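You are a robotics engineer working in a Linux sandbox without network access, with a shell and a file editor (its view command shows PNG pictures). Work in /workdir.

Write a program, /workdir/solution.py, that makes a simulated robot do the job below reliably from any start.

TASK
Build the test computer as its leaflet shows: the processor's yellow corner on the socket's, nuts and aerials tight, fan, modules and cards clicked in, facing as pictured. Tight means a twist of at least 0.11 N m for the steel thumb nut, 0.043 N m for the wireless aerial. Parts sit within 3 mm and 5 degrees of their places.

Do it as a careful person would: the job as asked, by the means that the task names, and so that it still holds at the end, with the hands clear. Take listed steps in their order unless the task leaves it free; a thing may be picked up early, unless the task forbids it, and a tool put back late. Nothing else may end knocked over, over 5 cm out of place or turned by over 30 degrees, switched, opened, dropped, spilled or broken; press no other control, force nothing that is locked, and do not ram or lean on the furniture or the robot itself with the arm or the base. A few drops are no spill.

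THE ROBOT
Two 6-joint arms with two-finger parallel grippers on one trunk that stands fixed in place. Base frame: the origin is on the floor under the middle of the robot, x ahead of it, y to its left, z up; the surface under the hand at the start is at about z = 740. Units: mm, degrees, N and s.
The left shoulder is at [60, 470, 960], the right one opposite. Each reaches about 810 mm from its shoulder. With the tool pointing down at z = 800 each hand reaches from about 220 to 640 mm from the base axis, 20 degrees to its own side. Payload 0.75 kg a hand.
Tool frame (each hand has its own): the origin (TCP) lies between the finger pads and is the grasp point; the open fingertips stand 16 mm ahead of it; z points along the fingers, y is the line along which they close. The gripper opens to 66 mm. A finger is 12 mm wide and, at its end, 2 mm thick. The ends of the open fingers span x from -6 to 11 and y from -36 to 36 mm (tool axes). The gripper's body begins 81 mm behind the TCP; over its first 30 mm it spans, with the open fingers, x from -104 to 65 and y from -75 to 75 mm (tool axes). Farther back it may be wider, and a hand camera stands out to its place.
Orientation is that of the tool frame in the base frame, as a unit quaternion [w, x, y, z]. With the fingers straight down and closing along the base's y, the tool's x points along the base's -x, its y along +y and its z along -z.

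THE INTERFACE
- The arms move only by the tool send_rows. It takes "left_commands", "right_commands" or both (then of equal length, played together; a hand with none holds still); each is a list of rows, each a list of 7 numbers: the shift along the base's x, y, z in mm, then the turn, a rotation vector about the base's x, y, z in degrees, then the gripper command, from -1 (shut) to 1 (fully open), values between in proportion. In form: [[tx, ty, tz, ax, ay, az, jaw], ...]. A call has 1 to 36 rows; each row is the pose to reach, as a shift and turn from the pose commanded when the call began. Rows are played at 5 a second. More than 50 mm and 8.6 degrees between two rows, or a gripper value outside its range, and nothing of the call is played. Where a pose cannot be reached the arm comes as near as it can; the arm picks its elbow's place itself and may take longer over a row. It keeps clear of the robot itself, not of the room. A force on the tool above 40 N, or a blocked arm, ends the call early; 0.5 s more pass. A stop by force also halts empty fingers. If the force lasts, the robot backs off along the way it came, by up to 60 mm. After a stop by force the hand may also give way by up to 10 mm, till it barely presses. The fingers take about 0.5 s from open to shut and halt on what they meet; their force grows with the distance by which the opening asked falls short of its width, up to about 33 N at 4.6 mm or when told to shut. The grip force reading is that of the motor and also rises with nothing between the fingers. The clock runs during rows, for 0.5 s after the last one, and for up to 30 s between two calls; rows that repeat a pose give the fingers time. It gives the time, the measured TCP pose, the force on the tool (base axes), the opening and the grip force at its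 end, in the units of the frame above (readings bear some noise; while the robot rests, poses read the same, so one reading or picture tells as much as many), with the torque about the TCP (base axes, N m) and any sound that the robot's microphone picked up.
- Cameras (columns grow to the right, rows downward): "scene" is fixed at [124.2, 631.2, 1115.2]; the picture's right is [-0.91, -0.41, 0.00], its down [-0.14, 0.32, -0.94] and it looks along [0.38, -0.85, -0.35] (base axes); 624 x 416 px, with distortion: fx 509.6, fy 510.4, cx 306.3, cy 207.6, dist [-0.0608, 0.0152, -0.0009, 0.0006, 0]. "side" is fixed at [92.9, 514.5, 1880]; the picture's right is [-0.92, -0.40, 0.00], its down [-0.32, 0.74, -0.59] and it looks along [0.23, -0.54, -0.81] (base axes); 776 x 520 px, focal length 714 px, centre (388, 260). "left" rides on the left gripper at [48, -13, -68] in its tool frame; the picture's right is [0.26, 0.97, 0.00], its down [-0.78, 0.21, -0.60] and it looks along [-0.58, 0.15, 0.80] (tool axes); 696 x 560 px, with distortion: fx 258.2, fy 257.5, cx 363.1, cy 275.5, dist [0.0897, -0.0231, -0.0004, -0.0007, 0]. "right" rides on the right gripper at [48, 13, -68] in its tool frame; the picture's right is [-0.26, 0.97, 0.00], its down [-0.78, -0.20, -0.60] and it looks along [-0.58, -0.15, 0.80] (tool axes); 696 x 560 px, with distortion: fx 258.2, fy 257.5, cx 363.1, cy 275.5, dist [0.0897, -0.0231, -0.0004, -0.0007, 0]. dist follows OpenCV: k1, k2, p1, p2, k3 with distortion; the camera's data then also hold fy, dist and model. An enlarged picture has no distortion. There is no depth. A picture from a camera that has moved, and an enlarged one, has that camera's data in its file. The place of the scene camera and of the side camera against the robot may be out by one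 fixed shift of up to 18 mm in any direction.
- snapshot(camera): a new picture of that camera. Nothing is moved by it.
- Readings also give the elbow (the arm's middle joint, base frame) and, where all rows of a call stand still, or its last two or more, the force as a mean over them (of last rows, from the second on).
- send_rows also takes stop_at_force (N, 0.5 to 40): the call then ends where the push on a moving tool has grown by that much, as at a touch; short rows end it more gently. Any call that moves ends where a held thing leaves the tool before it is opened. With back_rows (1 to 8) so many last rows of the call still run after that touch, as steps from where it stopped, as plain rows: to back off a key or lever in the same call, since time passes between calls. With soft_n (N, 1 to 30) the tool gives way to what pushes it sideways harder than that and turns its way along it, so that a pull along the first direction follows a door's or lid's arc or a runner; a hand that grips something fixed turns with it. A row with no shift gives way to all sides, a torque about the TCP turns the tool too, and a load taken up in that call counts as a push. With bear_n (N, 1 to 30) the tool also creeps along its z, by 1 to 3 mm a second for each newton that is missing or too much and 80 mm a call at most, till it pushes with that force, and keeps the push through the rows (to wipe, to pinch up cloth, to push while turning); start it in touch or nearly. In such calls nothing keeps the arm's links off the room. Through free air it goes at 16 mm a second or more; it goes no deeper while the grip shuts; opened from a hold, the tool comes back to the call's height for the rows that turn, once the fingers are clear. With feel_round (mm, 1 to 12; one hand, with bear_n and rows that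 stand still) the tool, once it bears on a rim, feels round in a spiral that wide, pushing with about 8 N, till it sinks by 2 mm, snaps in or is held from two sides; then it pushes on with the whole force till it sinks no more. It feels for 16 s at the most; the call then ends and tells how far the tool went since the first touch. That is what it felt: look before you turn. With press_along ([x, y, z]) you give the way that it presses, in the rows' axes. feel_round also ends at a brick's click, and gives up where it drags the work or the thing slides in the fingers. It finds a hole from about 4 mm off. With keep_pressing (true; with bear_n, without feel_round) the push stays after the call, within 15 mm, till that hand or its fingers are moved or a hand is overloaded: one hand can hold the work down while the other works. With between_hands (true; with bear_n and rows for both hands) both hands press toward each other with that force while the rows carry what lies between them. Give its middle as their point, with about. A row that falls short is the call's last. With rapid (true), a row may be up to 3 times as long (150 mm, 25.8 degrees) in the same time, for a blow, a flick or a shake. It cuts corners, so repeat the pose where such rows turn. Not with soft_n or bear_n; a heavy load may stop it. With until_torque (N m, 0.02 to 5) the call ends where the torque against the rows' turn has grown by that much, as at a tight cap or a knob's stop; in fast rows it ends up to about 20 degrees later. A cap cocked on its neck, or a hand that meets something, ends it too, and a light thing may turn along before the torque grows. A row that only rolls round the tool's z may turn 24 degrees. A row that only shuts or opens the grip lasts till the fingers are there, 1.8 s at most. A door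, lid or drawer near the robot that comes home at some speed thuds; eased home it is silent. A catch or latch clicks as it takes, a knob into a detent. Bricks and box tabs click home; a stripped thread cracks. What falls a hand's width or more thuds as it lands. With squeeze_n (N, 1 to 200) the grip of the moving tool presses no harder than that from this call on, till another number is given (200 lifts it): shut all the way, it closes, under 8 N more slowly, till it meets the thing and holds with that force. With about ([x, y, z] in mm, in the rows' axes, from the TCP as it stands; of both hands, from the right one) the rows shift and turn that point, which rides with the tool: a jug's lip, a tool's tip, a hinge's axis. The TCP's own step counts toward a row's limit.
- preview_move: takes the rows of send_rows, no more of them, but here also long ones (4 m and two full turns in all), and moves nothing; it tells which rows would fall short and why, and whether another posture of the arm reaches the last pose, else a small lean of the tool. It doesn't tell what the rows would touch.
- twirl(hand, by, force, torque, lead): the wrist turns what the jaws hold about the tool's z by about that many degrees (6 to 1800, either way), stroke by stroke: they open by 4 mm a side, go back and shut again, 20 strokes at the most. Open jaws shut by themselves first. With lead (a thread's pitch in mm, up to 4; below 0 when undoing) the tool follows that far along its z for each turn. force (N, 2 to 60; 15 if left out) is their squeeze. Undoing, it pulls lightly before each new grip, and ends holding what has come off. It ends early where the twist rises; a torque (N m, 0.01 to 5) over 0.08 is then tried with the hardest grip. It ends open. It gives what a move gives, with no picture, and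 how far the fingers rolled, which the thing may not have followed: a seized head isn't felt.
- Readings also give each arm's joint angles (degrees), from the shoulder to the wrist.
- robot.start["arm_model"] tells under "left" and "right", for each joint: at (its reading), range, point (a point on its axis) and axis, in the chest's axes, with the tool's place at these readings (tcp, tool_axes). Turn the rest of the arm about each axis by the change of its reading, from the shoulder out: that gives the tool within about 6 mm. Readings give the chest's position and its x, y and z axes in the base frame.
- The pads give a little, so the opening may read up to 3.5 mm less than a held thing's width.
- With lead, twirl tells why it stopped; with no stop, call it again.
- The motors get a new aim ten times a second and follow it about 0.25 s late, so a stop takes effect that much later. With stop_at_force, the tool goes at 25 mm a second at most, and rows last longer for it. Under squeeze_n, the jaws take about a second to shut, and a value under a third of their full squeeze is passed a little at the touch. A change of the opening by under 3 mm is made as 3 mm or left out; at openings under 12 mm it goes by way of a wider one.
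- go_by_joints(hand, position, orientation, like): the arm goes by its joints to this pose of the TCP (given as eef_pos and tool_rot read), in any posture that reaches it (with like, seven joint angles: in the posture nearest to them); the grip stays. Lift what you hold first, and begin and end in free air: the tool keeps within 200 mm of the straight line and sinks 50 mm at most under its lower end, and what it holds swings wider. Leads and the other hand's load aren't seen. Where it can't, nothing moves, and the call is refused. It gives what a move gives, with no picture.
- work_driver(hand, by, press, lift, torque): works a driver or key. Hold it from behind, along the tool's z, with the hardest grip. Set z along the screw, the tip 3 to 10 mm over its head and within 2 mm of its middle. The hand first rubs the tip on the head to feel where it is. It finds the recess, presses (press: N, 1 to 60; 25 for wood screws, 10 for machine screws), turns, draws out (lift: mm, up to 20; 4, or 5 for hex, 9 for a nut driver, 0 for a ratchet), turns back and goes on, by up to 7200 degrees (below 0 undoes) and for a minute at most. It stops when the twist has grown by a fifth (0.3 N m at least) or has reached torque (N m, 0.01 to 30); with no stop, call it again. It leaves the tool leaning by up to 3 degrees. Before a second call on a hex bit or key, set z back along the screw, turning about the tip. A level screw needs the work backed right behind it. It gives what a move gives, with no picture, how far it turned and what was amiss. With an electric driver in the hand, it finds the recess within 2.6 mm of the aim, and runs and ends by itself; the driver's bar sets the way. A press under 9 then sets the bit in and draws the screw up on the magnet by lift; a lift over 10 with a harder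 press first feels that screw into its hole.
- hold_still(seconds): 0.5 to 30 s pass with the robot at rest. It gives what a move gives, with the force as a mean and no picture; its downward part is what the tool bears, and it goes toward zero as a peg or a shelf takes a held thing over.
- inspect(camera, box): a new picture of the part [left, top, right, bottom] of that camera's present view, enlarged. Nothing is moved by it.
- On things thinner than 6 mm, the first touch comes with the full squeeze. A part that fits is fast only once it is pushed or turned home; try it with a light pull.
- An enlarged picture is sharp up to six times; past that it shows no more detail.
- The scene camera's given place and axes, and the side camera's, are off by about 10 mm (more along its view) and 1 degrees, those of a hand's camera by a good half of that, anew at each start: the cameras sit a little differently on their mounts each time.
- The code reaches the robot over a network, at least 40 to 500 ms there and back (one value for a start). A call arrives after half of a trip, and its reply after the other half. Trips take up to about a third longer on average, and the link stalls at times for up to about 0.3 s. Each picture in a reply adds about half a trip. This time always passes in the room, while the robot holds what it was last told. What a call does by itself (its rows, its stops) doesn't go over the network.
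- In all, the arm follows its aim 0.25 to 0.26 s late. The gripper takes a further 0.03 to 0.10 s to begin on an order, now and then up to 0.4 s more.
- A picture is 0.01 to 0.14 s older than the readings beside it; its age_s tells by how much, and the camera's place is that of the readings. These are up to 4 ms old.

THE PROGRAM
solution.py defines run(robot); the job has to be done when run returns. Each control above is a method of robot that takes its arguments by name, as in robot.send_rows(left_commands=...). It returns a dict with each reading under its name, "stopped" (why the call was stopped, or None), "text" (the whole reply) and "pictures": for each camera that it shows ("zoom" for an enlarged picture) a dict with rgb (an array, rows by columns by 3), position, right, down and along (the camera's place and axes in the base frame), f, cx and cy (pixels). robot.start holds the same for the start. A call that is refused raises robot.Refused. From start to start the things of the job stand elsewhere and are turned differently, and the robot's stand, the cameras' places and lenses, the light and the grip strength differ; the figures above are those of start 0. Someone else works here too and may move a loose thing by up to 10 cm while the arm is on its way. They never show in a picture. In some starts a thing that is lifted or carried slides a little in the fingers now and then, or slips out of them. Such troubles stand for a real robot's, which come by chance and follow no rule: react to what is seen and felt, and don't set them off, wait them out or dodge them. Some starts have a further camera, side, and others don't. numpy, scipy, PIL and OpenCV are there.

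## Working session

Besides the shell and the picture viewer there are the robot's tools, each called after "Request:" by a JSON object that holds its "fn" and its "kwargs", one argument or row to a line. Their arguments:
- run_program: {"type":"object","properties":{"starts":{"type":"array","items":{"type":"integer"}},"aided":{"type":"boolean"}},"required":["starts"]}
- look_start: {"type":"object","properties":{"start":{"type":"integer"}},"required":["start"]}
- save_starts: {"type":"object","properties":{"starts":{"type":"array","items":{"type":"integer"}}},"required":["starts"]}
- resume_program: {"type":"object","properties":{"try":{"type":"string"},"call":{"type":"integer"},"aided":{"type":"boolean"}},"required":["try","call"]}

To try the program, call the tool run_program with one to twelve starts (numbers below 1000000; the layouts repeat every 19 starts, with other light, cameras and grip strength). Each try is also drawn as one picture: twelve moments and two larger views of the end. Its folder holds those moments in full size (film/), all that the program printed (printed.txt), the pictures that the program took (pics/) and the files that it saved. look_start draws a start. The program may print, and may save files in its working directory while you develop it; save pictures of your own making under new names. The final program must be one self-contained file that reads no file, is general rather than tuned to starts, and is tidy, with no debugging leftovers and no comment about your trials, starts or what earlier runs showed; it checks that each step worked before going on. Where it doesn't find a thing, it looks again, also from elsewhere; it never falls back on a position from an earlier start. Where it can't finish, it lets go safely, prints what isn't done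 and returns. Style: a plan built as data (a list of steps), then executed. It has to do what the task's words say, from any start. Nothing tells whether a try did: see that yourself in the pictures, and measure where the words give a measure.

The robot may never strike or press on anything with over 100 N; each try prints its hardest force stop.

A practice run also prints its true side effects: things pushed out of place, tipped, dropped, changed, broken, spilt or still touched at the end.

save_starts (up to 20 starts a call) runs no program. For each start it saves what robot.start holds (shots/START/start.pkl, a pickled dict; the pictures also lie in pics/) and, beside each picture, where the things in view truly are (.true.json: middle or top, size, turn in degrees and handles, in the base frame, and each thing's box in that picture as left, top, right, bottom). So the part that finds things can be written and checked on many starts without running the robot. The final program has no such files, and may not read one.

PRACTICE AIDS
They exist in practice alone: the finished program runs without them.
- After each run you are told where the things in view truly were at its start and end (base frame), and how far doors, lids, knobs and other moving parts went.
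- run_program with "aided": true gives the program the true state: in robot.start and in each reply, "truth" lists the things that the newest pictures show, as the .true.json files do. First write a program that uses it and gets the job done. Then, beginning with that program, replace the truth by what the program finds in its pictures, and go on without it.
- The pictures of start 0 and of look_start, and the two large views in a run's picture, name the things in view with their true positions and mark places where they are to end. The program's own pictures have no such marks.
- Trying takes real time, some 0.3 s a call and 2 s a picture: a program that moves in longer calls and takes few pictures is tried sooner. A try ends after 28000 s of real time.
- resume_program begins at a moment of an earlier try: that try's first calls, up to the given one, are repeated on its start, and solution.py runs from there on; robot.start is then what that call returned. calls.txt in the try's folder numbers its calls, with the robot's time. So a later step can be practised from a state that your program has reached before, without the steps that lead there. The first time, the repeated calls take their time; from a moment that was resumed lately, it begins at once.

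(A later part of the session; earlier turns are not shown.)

```bash
cd /workdir; cat src/q_build.py; cat src/r_run.py
```

```text
from p_hold import *


# ---------------------------------------------------------------- building the parts in

STROKE_STEP = 6     # degrees a row, in turning a part down its thread


class Thread(typing.NamedTuple):
    """How a part is turned tight."""
    travel: float       # how far the part goes down its thread
    pitch: float
    squeeze: float      # the grip, which slips before the thread can strip
    twist: float        # the torque at which a stroke ends


class Step(typing.NamedTuple):
    """One part to be built in."""
    title: str
    kind: Kind
    place: np.ndarray   # where the part comes to sit; one with a thread, before it is turned
    mouth: float        # how far above that it enters
    play: float         # by how much it may miss sideways there
    catch: float = 0.0  # how far above its place it meets a catch that it has to be pushed past
    thread: Thread = None
    onto: Kind = None   # the part that it lies on


def foot_of(part):
    """Some points at the lower end of a part, in its own frame."""
    low = part.shape.points[part.shape.points[:, 2] < 5]
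    return low[pick_some(12, len(low))]


def misfit(part, place, frame):
    """How far a pose is from a place: sideways, in height, in angle, and in the height of its body's highest corner."""
    step, body = offset(place, frame), part.shape.solids[0]
    angle = np.degrees(np.arccos(min(frame[2, 2], 1))) if part.kind.round else norm(step[3:])
    return np.array([norm(step[:2]), max(step[2], -0.4 * step[2]), angle, step[2] + np.abs(frame[2, :2]) @ body[3:5]])


def seen_at(cell, part, place, arms):
    """The pose near a place at which the hands' cameras see a part, and how well its edges support that."""
    views = cell.looks(arms, around(part, place))
    length = part.shape.solids[0, 3]
    starts = [place] + [place @ pose((0, 0, 2.5), ry(np.degrees(rise / length))) for rise in (-2.5, 2.5) if length > 30]
    return max((fit(part.shape, start, [view.close or view for view in views], (2.5, 1.5, 1, 0.6, 0.35),
                    (start, trust(1.5, 3)), hiders(cell, part)) for start in starts), key=lambda found: found[1])


def sits(cell, part, step):
    """Whether a part, as it was last seen, sits at a step's place; if so, it is taken to be just there."""
    allowed = (4, 3, 8, 3.5) if step.catch else (2.2, 1.7, 4, 2.5)
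    for place in step.place @ cell.grips[part.kind].alike:
        if (misfit(part, place, part.frame) < allowed).all():
            part.frame = place
            return True
    return False


def check_seat(cell, part, step, arms):
    """Makes sure by the look of it, from the side too if need be, that a part left at a step's place sits there."""
    left_at = part.frame
    for again in (False, True):
        if again:
            eyes = [(arms[0].tool @ arms[0].eye)[:3, 3]]
            arms = arms[0], vantage(cell, [cell.other(arms[0])], part, carry(left_at, foot_of(part)), eyes, -0.5)
        part.frame, support = seen_at(cell, part, left_at, arms)
        if support > 0.3 and sits(cell, part, step):
            return
        part.frame = left_at
    locate(cell, part)
    if not sits(cell, part, step):
        raise Setback(f"the {part.name} does not sit in its place")


def true_place(cell, step, arms):
    """A step's place, moved with the part that it lies on."""
    for base in cell.things:
        if step.onto and base.kind is step.onto:
            step_aside = offset(base.frame, seen_at(cell, base, base.frame, arms)[0])
            return nudged(step.place, np.clip(step_aside * [1, 1, 0, 0, 0, 1], -1.3, 1.3))
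    return step.place


def set_in(cell, part, step):
    """Lines a held part up with its place, lowers it, clicks it in where that is asked, and lets go."""
    arm, foot = part.holder, foot_of(part)
    carry_over(cell, part, step.place, step.mouth + np.array([14, 20, 9]))
    watcher = vantage(cell, [cell.other(arm)], part, carry(part.frame, foot), [(arm.tool @ arm.eye)[:3, 3]], -0.5)
    goal, cell.heard, lengthwise = true_place(cell, step, (arm, watcher)), "", 0
    for attempt in range(5):
        gauge(cell, part, watcher)
        place, gap = place_for_hand(cell, part, goal)
        aim = place @ pose((lengthwise, 0, 0))
        cell.land(arm, above(aim, step.mouth - 1) @ inverse(arm.in_hand), DOWN, (8, 4), carry(arm.in_hand, foot),
                  (step.play, 2.5), relax=False)
        ease_down(cell, part, aim, step.catch, 1 if step.catch and attempt % 2 == 0 else 4)
        aside, height, angle, _ = misfit(part, aim, part.frame)
        if step.catch and height < step.mouth + 1.5 and aside < 3.5 and angle < 6:
            if attempt == 3:
                cell.feel_in(arm, 26)
            else:
                push_home(cell, part, aim, 28 if attempt else 24)
        if "snap" not in cell.heard:
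            gauge(cell, part, watcher)
        height = part.frame[2, 3] - place[2, 3]
        if "snap" in cell.heard or (not step.catch and abs(height) < min(0.5 * step.mouth, 2)):
            let_go(cell, arm, gap, place)
            return check_seat(cell, part, step, (arm, watcher))
        rise = 2 * part.shape.solids[0, 3] * part.frame[2, 0]     # the end that stands higher has missed
        lengthwise = np.clip(0.5 * lengthwise - 0.4 * rise, -1.2, 1.2)
        cell.line(arm, above(arm.tool, step.mouth + 14 - height), 5, relax=True)
    raise Setback(f"the {part.name} does not go in")


def put_down(cell, part, place):
    """Lays a held part on a free spot."""
    arm = part.holder
    carry_over(cell, part, place, (20, 15, 30))
    gauge(cell, part)
    place, gap = place_for_hand(cell, part, place)
    cell.close_in(arm, above(place, 2) @ inverse(arm.in_hand), DOWN, (10, 5))
    ease_down(cell, part, place, -5, 1)
    let_go(cell, arm, gap, place)


def hand_over(cell, part, grip, width, place):
    """Holds a part out at a place, where the other hand takes it by a grip."""
    giver, taker = part.holder, cell.other(part.holder)
    cell.travel(giver, place @ inverse(giver.in_hand))
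    check_hold(giver)
    take(cell, taker, part, grip, width, min(width + 10, OPEN))
    let_go(cell, giver, min(giver.width + 10, OPEN))
    gauge(cell, part)


def bring(cell, part, goal, pushed=False):
    """Takes a part from grip to grip till it is held by one that suits a goal; without a goal, sets it aside."""
    for _ in range(12):
        arm, grips, action, target = Transfer(cell, part, goal, pushed).solve()
        if not part.holder:
            pick_up(cell, arm, part, grips)
        elif action == "hand over":
            hand_over(cell, part, *target)
        elif action == "put down":
            put_down(cell, part, target)
            if goal is None:
                return
            locate(cell, part)
        else:
            return
    raise Setback(f"the {part.name} does not get into a fitting grip")


def longest_run(good):
    """Where the longest stretch of true values begins, and its length, for each row."""
    lengths = np.zeros((len(good), good.shape[1] + 1), int)
    for column in reversed(range(good.shape[1])):
        lengths[:, column] = (lengths[:, column + 1] + 1) * good[:, column]
    return lengths.argmax(1), lengths.max(1)


def best_stroke(cell, part, seat):
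    """The arm, opening and tool poses, in the part's frame, that turn a round part clockwise by the most at one go."""
    grips = cell.grips[part.kind]
    grips = grips.only(grips.frames[:, 2, 2] < -0.25)
    turns = np.array([pose(rotation=rz(-angle)) for angle in range(0, 720, STROKE_STEP)])
    poses = turns @ grips.frames[:, None]
    prices = 25 * grips.flaws + 150 * (1 + grips.frames[:, 2, 2])
    options, best = [], (-np.inf, None)
    for arm in cell.arms:
        good = arm.margin(above(seat, 12) @ poses) > 2
        good[good] = (arm.margin(seat @ poses[good]) > 2) & (arm.margin(backed(seat @ poses[good], 28)) > 0)
        worths = np.minimum(STROKE_STEP * longest_run(good)[1], 290) - prices
        options += [(worth, arm, index, good[index]) for index, worth in enumerate(worths) if good[index].any()]
    for hope, arm, index, good in sorted(options, key=lambda option: -option[0])[:150]:
        for spare, price in ((14, 0), (8, 25)) if hope > best[0] else ():
            balls = hand_balls(arm.sign, grips.widths[index] + spare)
            room = cell.room(carry_balls(seat @ poses[index, :len(turns) // 2], balls), [part]) - needed_room(balls)
            (first,), (count,) = longest_run(good[None] & np.tile(room.min(1) > 2, 2))
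            count = min(count, 290 // STROKE_STEP)
            worth = STROKE_STEP * count - prices[index] - price
            if count > 3 and worth > best[0]:
                best = worth, (arm, grips.widths[index], spare, poses[index, first:first + count])
    if best[1] is None:
        raise Setback(f"there is no room to turn the {part.name}")
    return best[1]


def tighten(cell, part, step):
    """Turns a part down its thread, stroke by stroke, till fresh grips in a row meet the twist that is asked."""
    thread, start = step.thread, step.place
    seat = above(start, -thread.travel)
    arm, width, spare, stroke = best_stroke(cell, part, seat)
    place = part.frame = above(start, -min(thread.pitch * part.turned / 360, thread.travel))
    cell.make_way(arm)
    approach(cell, arm, part, place @ stroke[0], width + spare)
    stops, done, whole, first = 0, 0, 360 * thread.travel / thread.pitch, part.turned
    while stops < (2 if part.turned > 0.85 * whole else 4):
        if part.turned > first:
            cell.send(arm, [arm.read_for(place @ grip) for grip in [*stroke[done::-1], stroke[0]]], relax=True)
        if part.turned > first + 1.6 * whole + 360:
            raise Setback(f"the {part.name} does not get tight")
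        cell.look(arm)
        tool = place @ stroke[0]
        if (np.abs(carry(inverse(tool), arm.tool[:3, 3])) > (2, 1.3, 2.5)).any():
            cell.land(arm, tool, tool[:3, 2], (14, 8, 4) if part.turned == first else (7, 3.5), [(0, 0, TIP)], (1.3, 2))
        cell.jaws(arm, 0, squeeze_n=thread.squeeze)
        if not -4.5 < arm.gap - width < 2.5:
            cell.jaws(arm, width + spare, squeeze_n=200)
            draw_back(cell, arm, part)
            part.fitted = part.turned > 0       # till its thread has taken, it may have come off
            raise Setback(f"the {arm.side} hand did not get hold of the {part.name}")
        try:
            cell.send(arm, [arm.read_for(place @ grip) for grip in stroke[1:]], until_torque=thread.twist)
            done, stops = len(stroke) - 1, 0
        except Stopped as stop:
            done = np.argmin([apart(place @ grip, arm.tool)[1] for grip in stroke])
            stops = (stops + 1 if done <= 4 else 1) * ("torque" in str(stop))
        cell.jaws(arm, width + spare, squeeze_n=200)
        part.turned += STROKE_STEP * max(done, 1)
        place = part.frame = above(start, -min(thread.pitch * part.turned / 360, thread.travel))
    draw_back(cell, arm, part)
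    check_seat(cell, part, step._replace(place=seat), (arm,))
from q_build import *


# ---------------------------------------------------------------- the job

def card_step(title, kind, slot):
    """The step that clicks a module or card into a slot."""
    x, y, length, width = SLOTS[slot]
    return Step(title, kind, pose((x, y, SLOT_TOP - TAB), rz(0 if length > width else -90)), TAB, 0.9, catch=4.3)


PLAN = [
    Step("processor into its socket", PROCESSOR, pose((*SOCKET, 33.6)), 3, 0.7),
    Step("heat sink onto the studs", SINK, pose((*SOCKET, 39.6)), 15, 0.9),
    *[Step(f"{which} thumb nut tight", NUT, pose((*stud, 47)), 8.4, 0.7, thread=Thread(4.9, 0.8, 200, 0.13))
      for which, stud in zip(("near", "far"), STUDS)],
    Step("fan clicked onto the heat sink", FAN, pose((*SOCKET, 62.8)), 6.5, 0.6, catch=2, onto=SINK),
    card_step("left memory stick clicked in", MEMORY, "left memory"),
    card_step("right memory stick clicked in", MEMORY, "right memory"),
    card_step("orange module clicked in", ORANGE, "orange"),
    card_step("yellow module clicked in", YELLOW, "yellow"),
    card_step("graphics card clicked in", GRAPHICS, "graphics"),
    card_step("sound card clicked in", SOUND, "sound"),
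    *[Step(f"{which} aerial tight", AERIAL, pose((*post, 44)), 6.2, 0.8, thread=Thread(1.8, 0.6, 26, 0.06))
      for which, post in zip(("far", "near"), POSTS[::-1])],
]


def covers(other, part, place):
    """Whether a loose thing lies on a part that is at some place, or over it."""
    lifted = np.vstack([carry(above(place, height), part.shape.skin[::3]) for height in (6, 12, 20)])
    return depth_in(other.shape.solids, carry(inverse(other.frame), lifted)).min() < -1


def loose_things(cell, but):
    return [thing for thing in cell.things
            if thing.kind and not thing.fitted and thing.frame is not None and thing is not but]


def choose_part(cell, step):
    """The part for a step: one that is in hand, else the nearest of its kind that lies free."""
    def cost(part):
        if part.frame is None or part.holder:
            return -1 if part.holder else np.inf
        covered = any(covers(other, part, part.frame) for other in loose_things(cell, part))
        return norm(part.middle - step.place[:3, 3]) + 20 * hindrance(cell, part, None, []) + 1000 * covered
    return min((part for part in cell.things if part.kind is step.kind and not part.fitted), key=cost)


def hindrance(cell, part, place, gone):
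    """How awkward it would be to hold a part where it lies, and at a place, if some things were gone."""
    things, cell.things = cell.things, [thing for thing in cell.things if thing not in gone]
    transfer, cell.things = Transfer(cell, part, place), things
    return min(transfer.start.min(), 40) + (place is not None) * min(transfer.end.min(), 40)


def get_at(cell, part):
    """Where a lying part is hard to take, makes do with daring grips, or else shoves it."""
    def hard():
        return hindrance(cell, part, None, []) > 39 - 7 * min(cell.setbacks, 4)
    if hard() and not cell.grips[part.kind].daring:
        cell.grips[part.kind] = Grips(part.kind, *PINCHES[part.kind], daring=2)
    if hard() and shove(cell, part):
        locate(cell, part)


def clear_round(cell, part, place):
    """Sets aside the loose parts that lie on a part or on its place, or that keep the hands from either."""
    balls = np.vstack([carry_balls(frame, part.shape.balls) for frame in (part.frame, place)])
    loose = loose_things(cell, part)
    loose.sort(key=lambda other: ball_gap(balls, carry_balls(other.frame, other.shape.balls)))
    gone = [other for other in loose
            if covers(other, part, place) or (not part.holder and covers(other, part, part.frame))]
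    spoilt = hindrance(cell, part, place, gone) - 10
    if spoilt > 0 and spoilt > hindrance(cell, part, place, loose):
        choices = [[*gone, *more] for count in (1, 2, 3) for more in itertools.combinations(loose[:6 - count], count)]
        gone = min([gone] + choices, key=lambda some: hindrance(cell, part, place, some) + 7 * len(some))
    for other in sorted(set(gone), key=lambda other: -other.middle[2]):
        empty_hands(cell)
        locate(cell, other)
        get_at(cell, other)
        bring(cell, other, None)
    return bool(gone)


def empty_hands(cell):
    for arm in cell.arms:
        if arm.held:
            bring(cell, arm.held, None)


def build_in(cell, step):
    """Gets a part for a step, frees it and its place, and sets it in; gives the part.

    A part that is in hand is put down and taken anew if it is askew, or after several setbacks.
    """
    part = choose_part(cell, step)
    if part.holder and (part.holder.hold_failed or part.holder.askew):
        cell.grips[part.kind].shun(part.holder.grip)
    if not part.holder or part.holder.askew or cell.setbacks % 4 == 3:
        empty_hands(cell)
        locate(cell, part)
    if clear_round(cell, part, step.place):
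        locate(cell, part)
    if step.catch or part.holder or not sits(cell, part, step):
        if not part.holder:
            get_at(cell, part)
        bring(cell, part, step.place, step.catch > 0)
        part.holder.hold_failed = True      # unless the part goes in now
        set_in(cell, part, step)
    part.fitted = True
    return part


def carry_out(cell, step):
    """Does a step, and goes at it anew after each setback."""
    part = None
    for cell.setbacks in range(12):
        try:
            for arm in cell.arms:
                check_hold(arm)
                if arm.held:
                    cell.edge_away(arm)
            if not (part and part.fitted):
                part = build_in(cell, step)
            if step.thread:
                tighten(cell, part, step)
            return
        except TROUBLES as trouble:
            print(f"{step.title}: {trouble}")
    raise Setback("a step has failed too often")


def set_down(cell, arm):
    """Lowers what a hand holds straight down till it stands on something, and lets go."""
    with contextlib.suppress(*TROUBLES):
        ease_down(cell, arm.held, above(arm.held.frame, -250), 0, 1)
    let_go(cell, arm, min(arm.width + 12, OPEN), arm.held.frame)


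def withdraw(cell):
    """Puts down what the hands still hold and takes them away from the work."""
    for arm in cell.arms * 2:
        with contextlib.suppress(*TROUBLES):
            check_hold(arm)
            if arm.held:
                bring(cell, arm.held, None)
        with contextlib.suppress(*TROUBLES):
            if arm.held:
                set_down(cell, arm)
            cell.go(arm, arm.rest)


def run(robot):
    """Works through the plan, says what is left undone, and ends with the hands empty and clear."""
    cell, done = Cell(robot), 0
    cell.grips = all_grips()
    try:
        take_stock(cell)
        for step in PLAN:
            carry_out(cell, step)
            done += 1
    except TROUBLES as trouble:
        print(f"Not done, as {trouble}: " + ", ".join(step.title for step in PLAN[done:]))
    withdraw(cell)
```

```bash
cd /workdir; cat src/f_parts.py src/n_scene.py src/d_fit.py; cat ck.py tsearch.py
```

```text
from e_board import *


# ---------------------------------------------------------------- the parts
# A part's frame lies at the middle of its underside, with z up as it is built in and x along its length.

TAB = 6.0
UP, FLAT = [(0, 0, 1)], [(0, 1, 0), (0, -1, 0)]
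FLIPS = [turn(axis) for axis in np.vstack([np.zeros(3), 180 * np.eye(3)])]
QUARTERS = [rz(angle) for angle in (0, 90, 180, 270)]


class Kind:
    """A kind of part: its shape and main colour, which axes may point up at rest, and the turns that look alike."""

    def __init__(self, name, shape, colour, rests, twins, holders=()):
        self.name, self.shape, self.colour, self.rests = name, shape, colour, rests
        self.round = bool(shape.solids[0, 6])
        size = shape.high - shape.low
        self.stands = [up for up in rests if self.round or np.abs(up) @ size < 1.6 * size.min()][:2]
        middle = pose(shape.middle if self.round else shape.solids[0, :3])
        self.twins = [middle @ pose(rotation=twin) @ inverse(middle) for twin in twins]
        self.holders = [pose((x, y, 21 - TAB), rz(0 if length > width else -90)) for x, y, length, width in holders]


def card(length, thickness, height, tab, colour, marks=(), **options):
    solids = [box(0, 0, length, thickness, TAB, height, colour), box(0, 0, tab, 1.6, 0, TAB, "gold")]
    return Shape(solids, marks, **options)


CORNERS = np.array(list(itertools.product((-1, 1), repeat=2)))
PROCESSOR = Kind("processor", Shape(
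    [box(0, 0, 36, 36, 2, 6, "white"), box(0, 0, 40, 40, 0, 2, "green")],
    [patch(2, 6, [(-17.3, 17.3), (-5.3, 17.3), (-17.3, 5.3)], "yellow")]), "white", UP, QUARTERS)
SINK = Kind("heat sink", Shape(
    [box(0, 0, 54, 54, 0, 23.2, "copper"), box(0, 0, 139.6, 17.2, 0.9, 3.2, "steel")]
    + [rod(x, y, 3.8, 23.2, 29.6, "dark") for x, y in 20 * CORNERS],
    [patch(2, 3.2, ring(x, 0, 6.55)) for x in (-60, 60)], spacing=3), "copper", UP + FLAT, QUARTERS[:2])
NUT = Kind("thumb nut", Shape(
    [rod(0, 0, 15.5, 3.85, 23.7, "steel"), rod(0, 0, 10.7, 0, 3.85, "steel")],
    [patch(2, 23.7, ring(0, 0, 5.7), "dark"), patch(2, 0, ring(0, 0, 6.9), side=-1)], spacing=1.5),
    "steel", UP + FLAT, FLIPS[:2])
FAN = Kind("fan", Shape(
    [box(0, 0, 52, 52, 0, 15, "white")],
    [patch(2, 15, ring(0, 0, 46.8), "dark")] + [patch(2, 15, ring(x, y, 4.7)) for x, y in 20 * CORNERS]),
    "dark", UP, FLIPS[:1])
MEMORY = Kind("memory stick", card(
    133, 7, 36, 126, "red", [patch(1, 3.5 * side, [(-26.4, 35.4), (-18.5, 24), (18.5, 24), (26.4, 35.4)], side=side)
                             for side in (-1, 1)], spacing=3, rounding=0.6), "red", UP + FLAT, FLIPS[:2], HOLDERS[:2])
YELLOW = Kind("yellow module", card(54, 14, 40, 49.5, "yellow", spacing=2, rounding=1.2),
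              "yellow", UP + FLAT, FLIPS[:2], HOLDERS[3:4])
ORANGE = Kind("orange module", card(28, 9, 46, 22.6, "orange", spacing=2, rounding=1.3),
              "orange", UP + FLAT, FLIPS[:2], HOLDERS[2:3])
GRAPHICS = Kind("graphics card", card(
    150, 18, 64, 85, "dark", [patch(1, -9, ring(x, 35, 48.2), side=-1) for x in (-33, 33)]
    + [patch(2, 64, oblong(0, 0, 105, 6.4), "lime")], spacing=3.5, rounding=0.4),
    "dark", UP + FLAT, FLIPS, HOLDERS[4:5])
SOUND = Kind("sound card", card(
    70, 9, 50, 22.6, "blue",
    [patch(2, 50, ring(x, -1, 6.1), colour) for x, colour in ((-15, "lime"), (0, None), (15, "white"))], rounding=0.5),
    "blue", UP + FLAT, FLIPS, HOLDERS[5:])
AERIAL = Kind("aerial", Shape(
    [rod(0, 0, 9.4, 40, 98, "dark", 11.4), rod(0, 0, 14, 0, 24, "dark"), rod(0, 0, 14, 24, 27),
     rod(0, 0, 14, 27, 34.4, "dark"), rod(0, 0, 11.4, 34.4, 40, "dark", 14), rod(0, 0, 6, 98, 102, "dark", 9.4)]),
    "dark", UP + FLAT, FLIPS[:2])
KINDS = [YELLOW, MEMORY, MEMORY, SOUND, SINK, ORANGE, GRAPHICS, FAN, PROCESSOR, AERIAL, AERIAL, NUT, NUT]
from m_grips import *


# ---------------------------------------------------------------- keeping track of the parts

SURE = 0.3
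LEAFLET = Shape([box(0, 0, 1, 420, 0, 297)], spacing=10)

# By what share colours count on the floor, on the mainboard, on its bare green, and on what stands on that.
VEILS = [(FLOOR, 0.6), (MAINBOARD, 0.4)] + [(Shape([(solid, None)], spacing=8), 0.2 if index else 0.75)
                                            for index, solid in enumerate(MAINBOARD.solids[1:])]


def find_leaflet(views):
    """The leaflet and the room behind it; all the room in which it may lean, if it does not show."""
    lean = pose((-96.4, 0, 5.2), ry(30))
    outline = carry(pose((290, 10, 0)) @ lean, LEAFLET.edges[:, 0])
    views = sorted(views, key=lambda view: -view.shows(view.project(outline)).sum())[:6]
    frames = np.array([pose((x, y, 0), rz(yaw)) @ lean
                       for x, y, yaw in grid(range(235, 350, 5), range(-50, 80, 6), np.arange(-15, 16, 1.5))])
    scores = Search(views, [], []).edge_score(LEAFLET, frames, views, 60)
    frame, support = max((fit(LEAFLET, frame, views, (4, 2.5, 1.5), (frame, trust((10, 10, 1), (0.5, 0.5, 3))))
                          for frame in frames[np.argsort(-scores)[:4]]), key=lambda found: found[1])
    if support < 0.45:
        return Thing("leaflet", leaflet_shape(), np.eye(4), veil=0.6)
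    return Thing("leaflet", Shape([box(47, 0, 100, 426, -10, 300)], spacing=30), frame, veil=0.4)


def search_in(cell, views, without=(), *stretch):
    """A search in some views, in which all things but some are known."""
    known = [thing for thing in cell.things if thing.frame is not None and thing not in (UNSEEN, *without)]
    veiled = [(shape, np.eye(4), share) for shape, share in VEILS]
    veiled += [(thing.shape, thing.frame, thing.veil) for thing in known if thing.veil < 1]
    return Search(views, [(thing.shape, thing.frame) for thing in known], veiled, *stretch)


def take_stock(cell):
    """Looks round and finds all the parts."""
    try:
        views = look_round(cell)
    except TROUBLES:
        views = look_round(cell)
    cell.things = [Thing("mainboard", MAINBOARD, np.eye(4), veil=1, fitted=True),
                   Thing("tray", TRAY, np.eye(4), veil=1),
                   Thing("deck", DECK, cell.arms[0].base, veil=1), find_leaflet(views)]
    search, doubtful = search_in(cell, views), []
    for kind in KINDS:
        sureness, frame = search.find(kind)
        cell.things.append(Thing(kind.name, kind.shape, frame, kind))
        if frame is not None:
            search.take(kind.shape, frame)
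        if sureness < SURE:
            doubtful.append(cell.things[-1])
    for part in doubtful:
        with watchful(cell), contextlib.suppress(*TROUBLES):
            locate(cell, part)


@contextlib.contextmanager
def watchful(cell):
    """Keeps the hands above anything that may lie on the table unseen."""
    cell.things.append(UNSEEN)
    try:
        yield
    finally:
        cell.things.remove(UNSEEN)


def visible_share(cell, arm, eyes, points, part):
    """For each eye, the share of some points that neither the things nor the other arm hide."""
    rays = unit(eyes[:, None] - points)
    steps = np.r_[6:40:6, 45:130:14, 150:260:25][:, None]
    probes = np.insert(points[:, None] + steps * rays[:, :, None], 3, 0, axis=-1)
    free = cell.room(probes, [part, UNSEEN]).min(-1) > 0
    return (free & (ball_gap(probes, cell.arm_balls(cell.other(arm), False)) > 1)).mean(1)


def vantage(cell, arms, part, points, eyes=(), steep=0.0):
    """Takes a hand to where its camera sees some points of a part well, and from another side than some eyes do."""
    target, options = points.mean(0), []
    for arm in arms:
        frames = np.concatenate([viewpoints(cell, arm, target, distance, (0, 18, 35, 50), room=14).reshape(-1, 4, 4)
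                                 for distance in (190, 240, 300, 370)])
        if len(frames):
            frames = frames[ball_gap(carry_balls(frames, coarse_hand(OPEN)), cell.arm_balls(cell.other(arm))) > 25]
        if not len(frames):
            continue
        cameras = (frames @ arm.eye)[:, :3, 3]
        sides = unit(cameras - target)
        novelty = np.minimum(cdist(sides, unit(np.array(eyes) - target)).min(1), 1) if len(eyes) else 0
        worth = novelty + steep * sides[:, 2] - 0.003 * norm(cameras - target, axis=1) - 0.0003 * effort(arm, frames)
        worth += 0.1 * cell.whims(len(frames)) - 0.5 * np.exp(-arm.margin(frames) / 6)
        if part.holder:
            worth += np.minimum(specks_in_sight(frames @ arm.eye), 50) / 60
        some = np.argsort(-worth)[:260]
        worth = worth[some] + 2.5 * visible_share(cell, arm, cameras[some], points, part)
        options += [(worth[index], arm, frames[some[index]]) for index in np.argsort(-worth)[:24:4]]
    for _, arm, frame in sorted(options, key=lambda option: -option[0]):
        way = cell.route(arm, arm.read_for(frame))
        if way is not None:
            cell.follow(arm, way)
            return arm
    return None


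def examine(cell, part, arms):
    """Looks at a lying part from several sides, and fits it there or nearby; gives how sure that is."""
    views, sureness = [], 0
    for count in range(1, 5):
        points = carry(part.frame, part.shape.points[pick_some(8, len(part.shape.points))])
        eyes = [view.camera[:3, 3] for view in views]
        arm = (vantage(cell, arms[:1], part, points, eyes, 0.2 if views else 2)
               or vantage(cell, arms[1:], part, points, eyes, 0.2 if views else 2))
        if arm is None:
            break
        views.append(cell.look(arm, part.middle + 1.25 * (carry(part.frame, part.shape.corners) - part.middle)))
        if count >= (3 if part.kind is NUT else 2):
            search = search_in(cell, views, [part], part.middle[:2] - 130, part.middle[:2] + 130)
            sureness, frame = search.find(part.kind, [part.frame])
            moved = frame is not None and norm(carry(frame, part.shape.middle) - part.middle) > 0.5 * part.shape.radius
            if sureness > 0.6 * SURE:
                part.frame = frame
            if moved or sureness > SURE or sureness < 0.6 * SURE:
                return 0.99 * SURE * (sureness > 0.6 * SURE) if moved else sureness
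    return sureness


def seek(cell, part):
    """Looks over the whole table for a part whose place is not known."""
    part.frame, views = None, []
    with watchful(cell):
        for arm in cell.arms:
            cell.make_way(arm)
            views += survey(cell, arm, [(x, -y * arm.sign) for x, y in SPOTS + [(0, 70)]])
    part.frame = search_in(cell, views).find(part.kind)[1]


def locate(cell, part):
    """Makes sure where a lying part is."""
    for attempt in range(5):
        if part.frame is None:
            seek(cell, part)
        if part.frame is not None:
            sureness = examine(cell, part, sorted(cell.arms, key=lambda arm: norm(arm.shoulder - part.middle)))
            if sureness > SURE * (1 - 0.1 * attempt):
                return
            if sureness < 0.6 * SURE:
                part.frame = None
    raise Setback(f"the {part.name} is not to be found")
from c_view import *


def trust(shift, angle):
    """Information matrix of a pose that is known to so many millimetres and degrees."""
    return np.diag(1 / np.r_[np.broadcast_to(shift, 3), np.broadcast_to(angle, 3)] ** 2.0)


def scatter_about(place, shift, angle):
    """Covariance, at the origin, of a pose that is known to so many millimetres and degrees at a place."""
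    return about(place) @ np.linalg.inv(trust(shift, angle)) @ about(place).T


def fit(shape, frame, views, spreads=(3, 2, 1.2, 0.7, 0.4), prior=None, others=()):
    """Moves a shape till its edges lie on those in the views; gives the pose and how well the edges support it.

    Each view may see the shape shifted by about its doubt, and by a hundredth of the distance along its line of sight.
    """
    aim, belief = prior or (frame, trust(30, 30))
    rays = [0.01 * (frame[:3, 3] - view.camera[:3, 3]) for view in views]
    belief = block_diag(belief, *[np.linalg.inv(view.doubt ** 2 * np.eye(3) + np.outer(ray, ray))
                                  for view, ray in zip(views, rays)])
    support, slips = 0.0, np.zeros((len(views), 3))
    for spread in spreads:
        found = [Edges(view, shape, shifted(frame, slip), 2.5 * spread, others) for view, slip in zip(views, slips)]
        for _ in range(3 if any(edges.count for edges in found) else 0):
            information, pull, worths = belief.copy(), belief @ np.r_[offset(frame, aim), -slips.ravel()], []
            for index, edges in enumerate(found):
                if edges.count:
                    way, worth, slopes = edges.match(shifted(frame, slips[index]), spread)
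                    noise = max(0.5, 0.35 * spread * edges.scale)
                    weight = edges.weights * worth / (noise ** 2 + way ** 2) * 0.3
                    slopes = np.c_[slopes, np.kron(np.eye(len(views))[index], slopes[:, :3])]
                    information += slopes.T @ (slopes * weight[:, None])
                    pull += slopes.T @ (weight * way)
                    worths.append(worth * edges.rarity)
            step = np.linalg.solve(information, pull)
            frame, slips = nudged(frame, step[:6]), slips + step[6:].reshape(-1, 3)
            support = np.concatenate(worths).mean()
    return frame, support
"offline: from ck import *; cell=load('021_start9/ck_0146')"
import subprocess,os,sys,glob,re,types
_code='\n'.join(re.sub(r'^from [a-z]_\w+ import \*\n+','',open(f).read(),flags=re.M) for f in sorted(glob.glob('/workdir/src/[a-z]_*.py')))
open('/tmp/all.py','w').write(_code);exec(compile(_code,'/tmp/all.py','exec'))
exec(open('/workdir/hooks.py').read().split("def wrap(")[0])
def load(name):
    n,cell=Un(open(glob.glob('/workdir/runs/'+name+'*')[0],'rb')).load();cell.grips=all_grips();[(a.__dict__.setdefault('hold_failed',False),a.__dict__.setdefault('askew',False)) for a in cell.arms];[t.__dict__.setdefault("turned",0.) for t in cell.things];cell.__dict__.update(slides=0,setbacks=0,random=np.random.default_rng(0));return cell
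def nearest(cell,balls,skip=()):
    out=[]
    for t in cell.things:
        if t.frame is not None and t not in skip:
            d=depth_in(t.shape.solids,carry(inverse(t.frame),balls[:,:3]))-balls[:,3];out.append((round(d.min(),1),t.name,balls[d.argmin()].round()))
    return sorted(out,key=lambda o:o[0])[:3]
def unpack(d,cell):
    if d is None: return None
    v=View(d['picture'],d['camera']);v.free=np.unpackbits(d['free'])[:v.free.size].reshape(v.free.shape).astype(np.float32);v.doubt=d['doubt'];v.mat=d['mat'];v.picture=d['picture']
    v.arm=[a for a in cell.arms if a.side==d['side']][0];v.close=unpack(d['close'],cell);return v
def views_of(f,cell):
    d=pickle.load(open(glob.glob('/workdir/runs/'+f+'*.pkl')[0],'rb'));return [unpack(v,cell) for v in d['views']],d
KIND={k.name:k for k in KINDS}
def show(rows,size=(440,352)):
    Image.fromarray(np.vstack([np.hstack([overlay(v,[(sh,X)],size) for v in vs]) for vs,sh,X in rows])).save('/tmp/a.png')
tilt=lambda X: round(float(np.degrees(np.arccos(np.clip(X[2,2],-1,1)))),1)
from mparts import *
from n_scene import *
import time
TN={'processor':'processor','heat sink':'copper heat sink','thumb nut':'steel thumb nut','fan':'cooler fan','memory stick':'red memory stick','yellow module':'yellow power module','orange module':'orange drive module','graphics card':'graphics card','sound card':'blue sound card','aerial':'wireless aerial'}
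LEAF=Shape([box(195+.7*z,10,20,430,z,z+27) for z in range(0,270,27)],spacing=25)
def load(s):
    vs=old_survey(s) if s<20 else [unpack(x) for x in pickle.load(open(sorted(glob.glob(f'runs/*_start{s}/survey.pkl'))[-1],'rb'))['views']]
    for sd in('left','right'):
        m=mat_colour([v for v in vs if v.side==sd])
        for v in vs:
            if v.side==sd: v.mat=m;v.doubt=.15 if v.anchored else .7
    return vs
if __name__=='__main__':
  for s in map(int,sys.argv[1:]):
    vs=load(s);t0=time.time();S=Search(vs,[(MAINBOARD,np.eye(4)),(TRAY,np.eye(4))],[(a,np.eye(4),b) for a,b in VEILS]+[(LEAF,np.eye(4),.4)]);T=truth(s);out=[];ims=[]
    for k in KINDS:
        if 1:
            q,X=S.find(k);S.take(k.shape,X);c=carry(X,k.shape.middle if k is not SINK else [0,0,15])
            t=min((t for t in T if t[0]==TN[k.name]),key=lambda t:norm(t[1]-c));tilt=np.degrees(np.arccos(X[2,2]))
            bad=norm(t[1]-c)>2.5 or abs(tilt-t[3])>5
            out.append(f"{k.name[:4]} {q:.2f}"+(f" BAD d={norm(t[1]-c):.0f} tilt {tilt:.0f}/{t[3]}" if bad else ''))
            ims.append(cv2.resize(draw(nearest_views(vs,c,1)[0],[(k.shape,X)],k=3,crop=1.4),(275,220)))
    print(s,f'{time.time()-t0:.0f}s',' | '.join(out));sheet(ims,7,name=f'/tmp/s{s}.png')
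```

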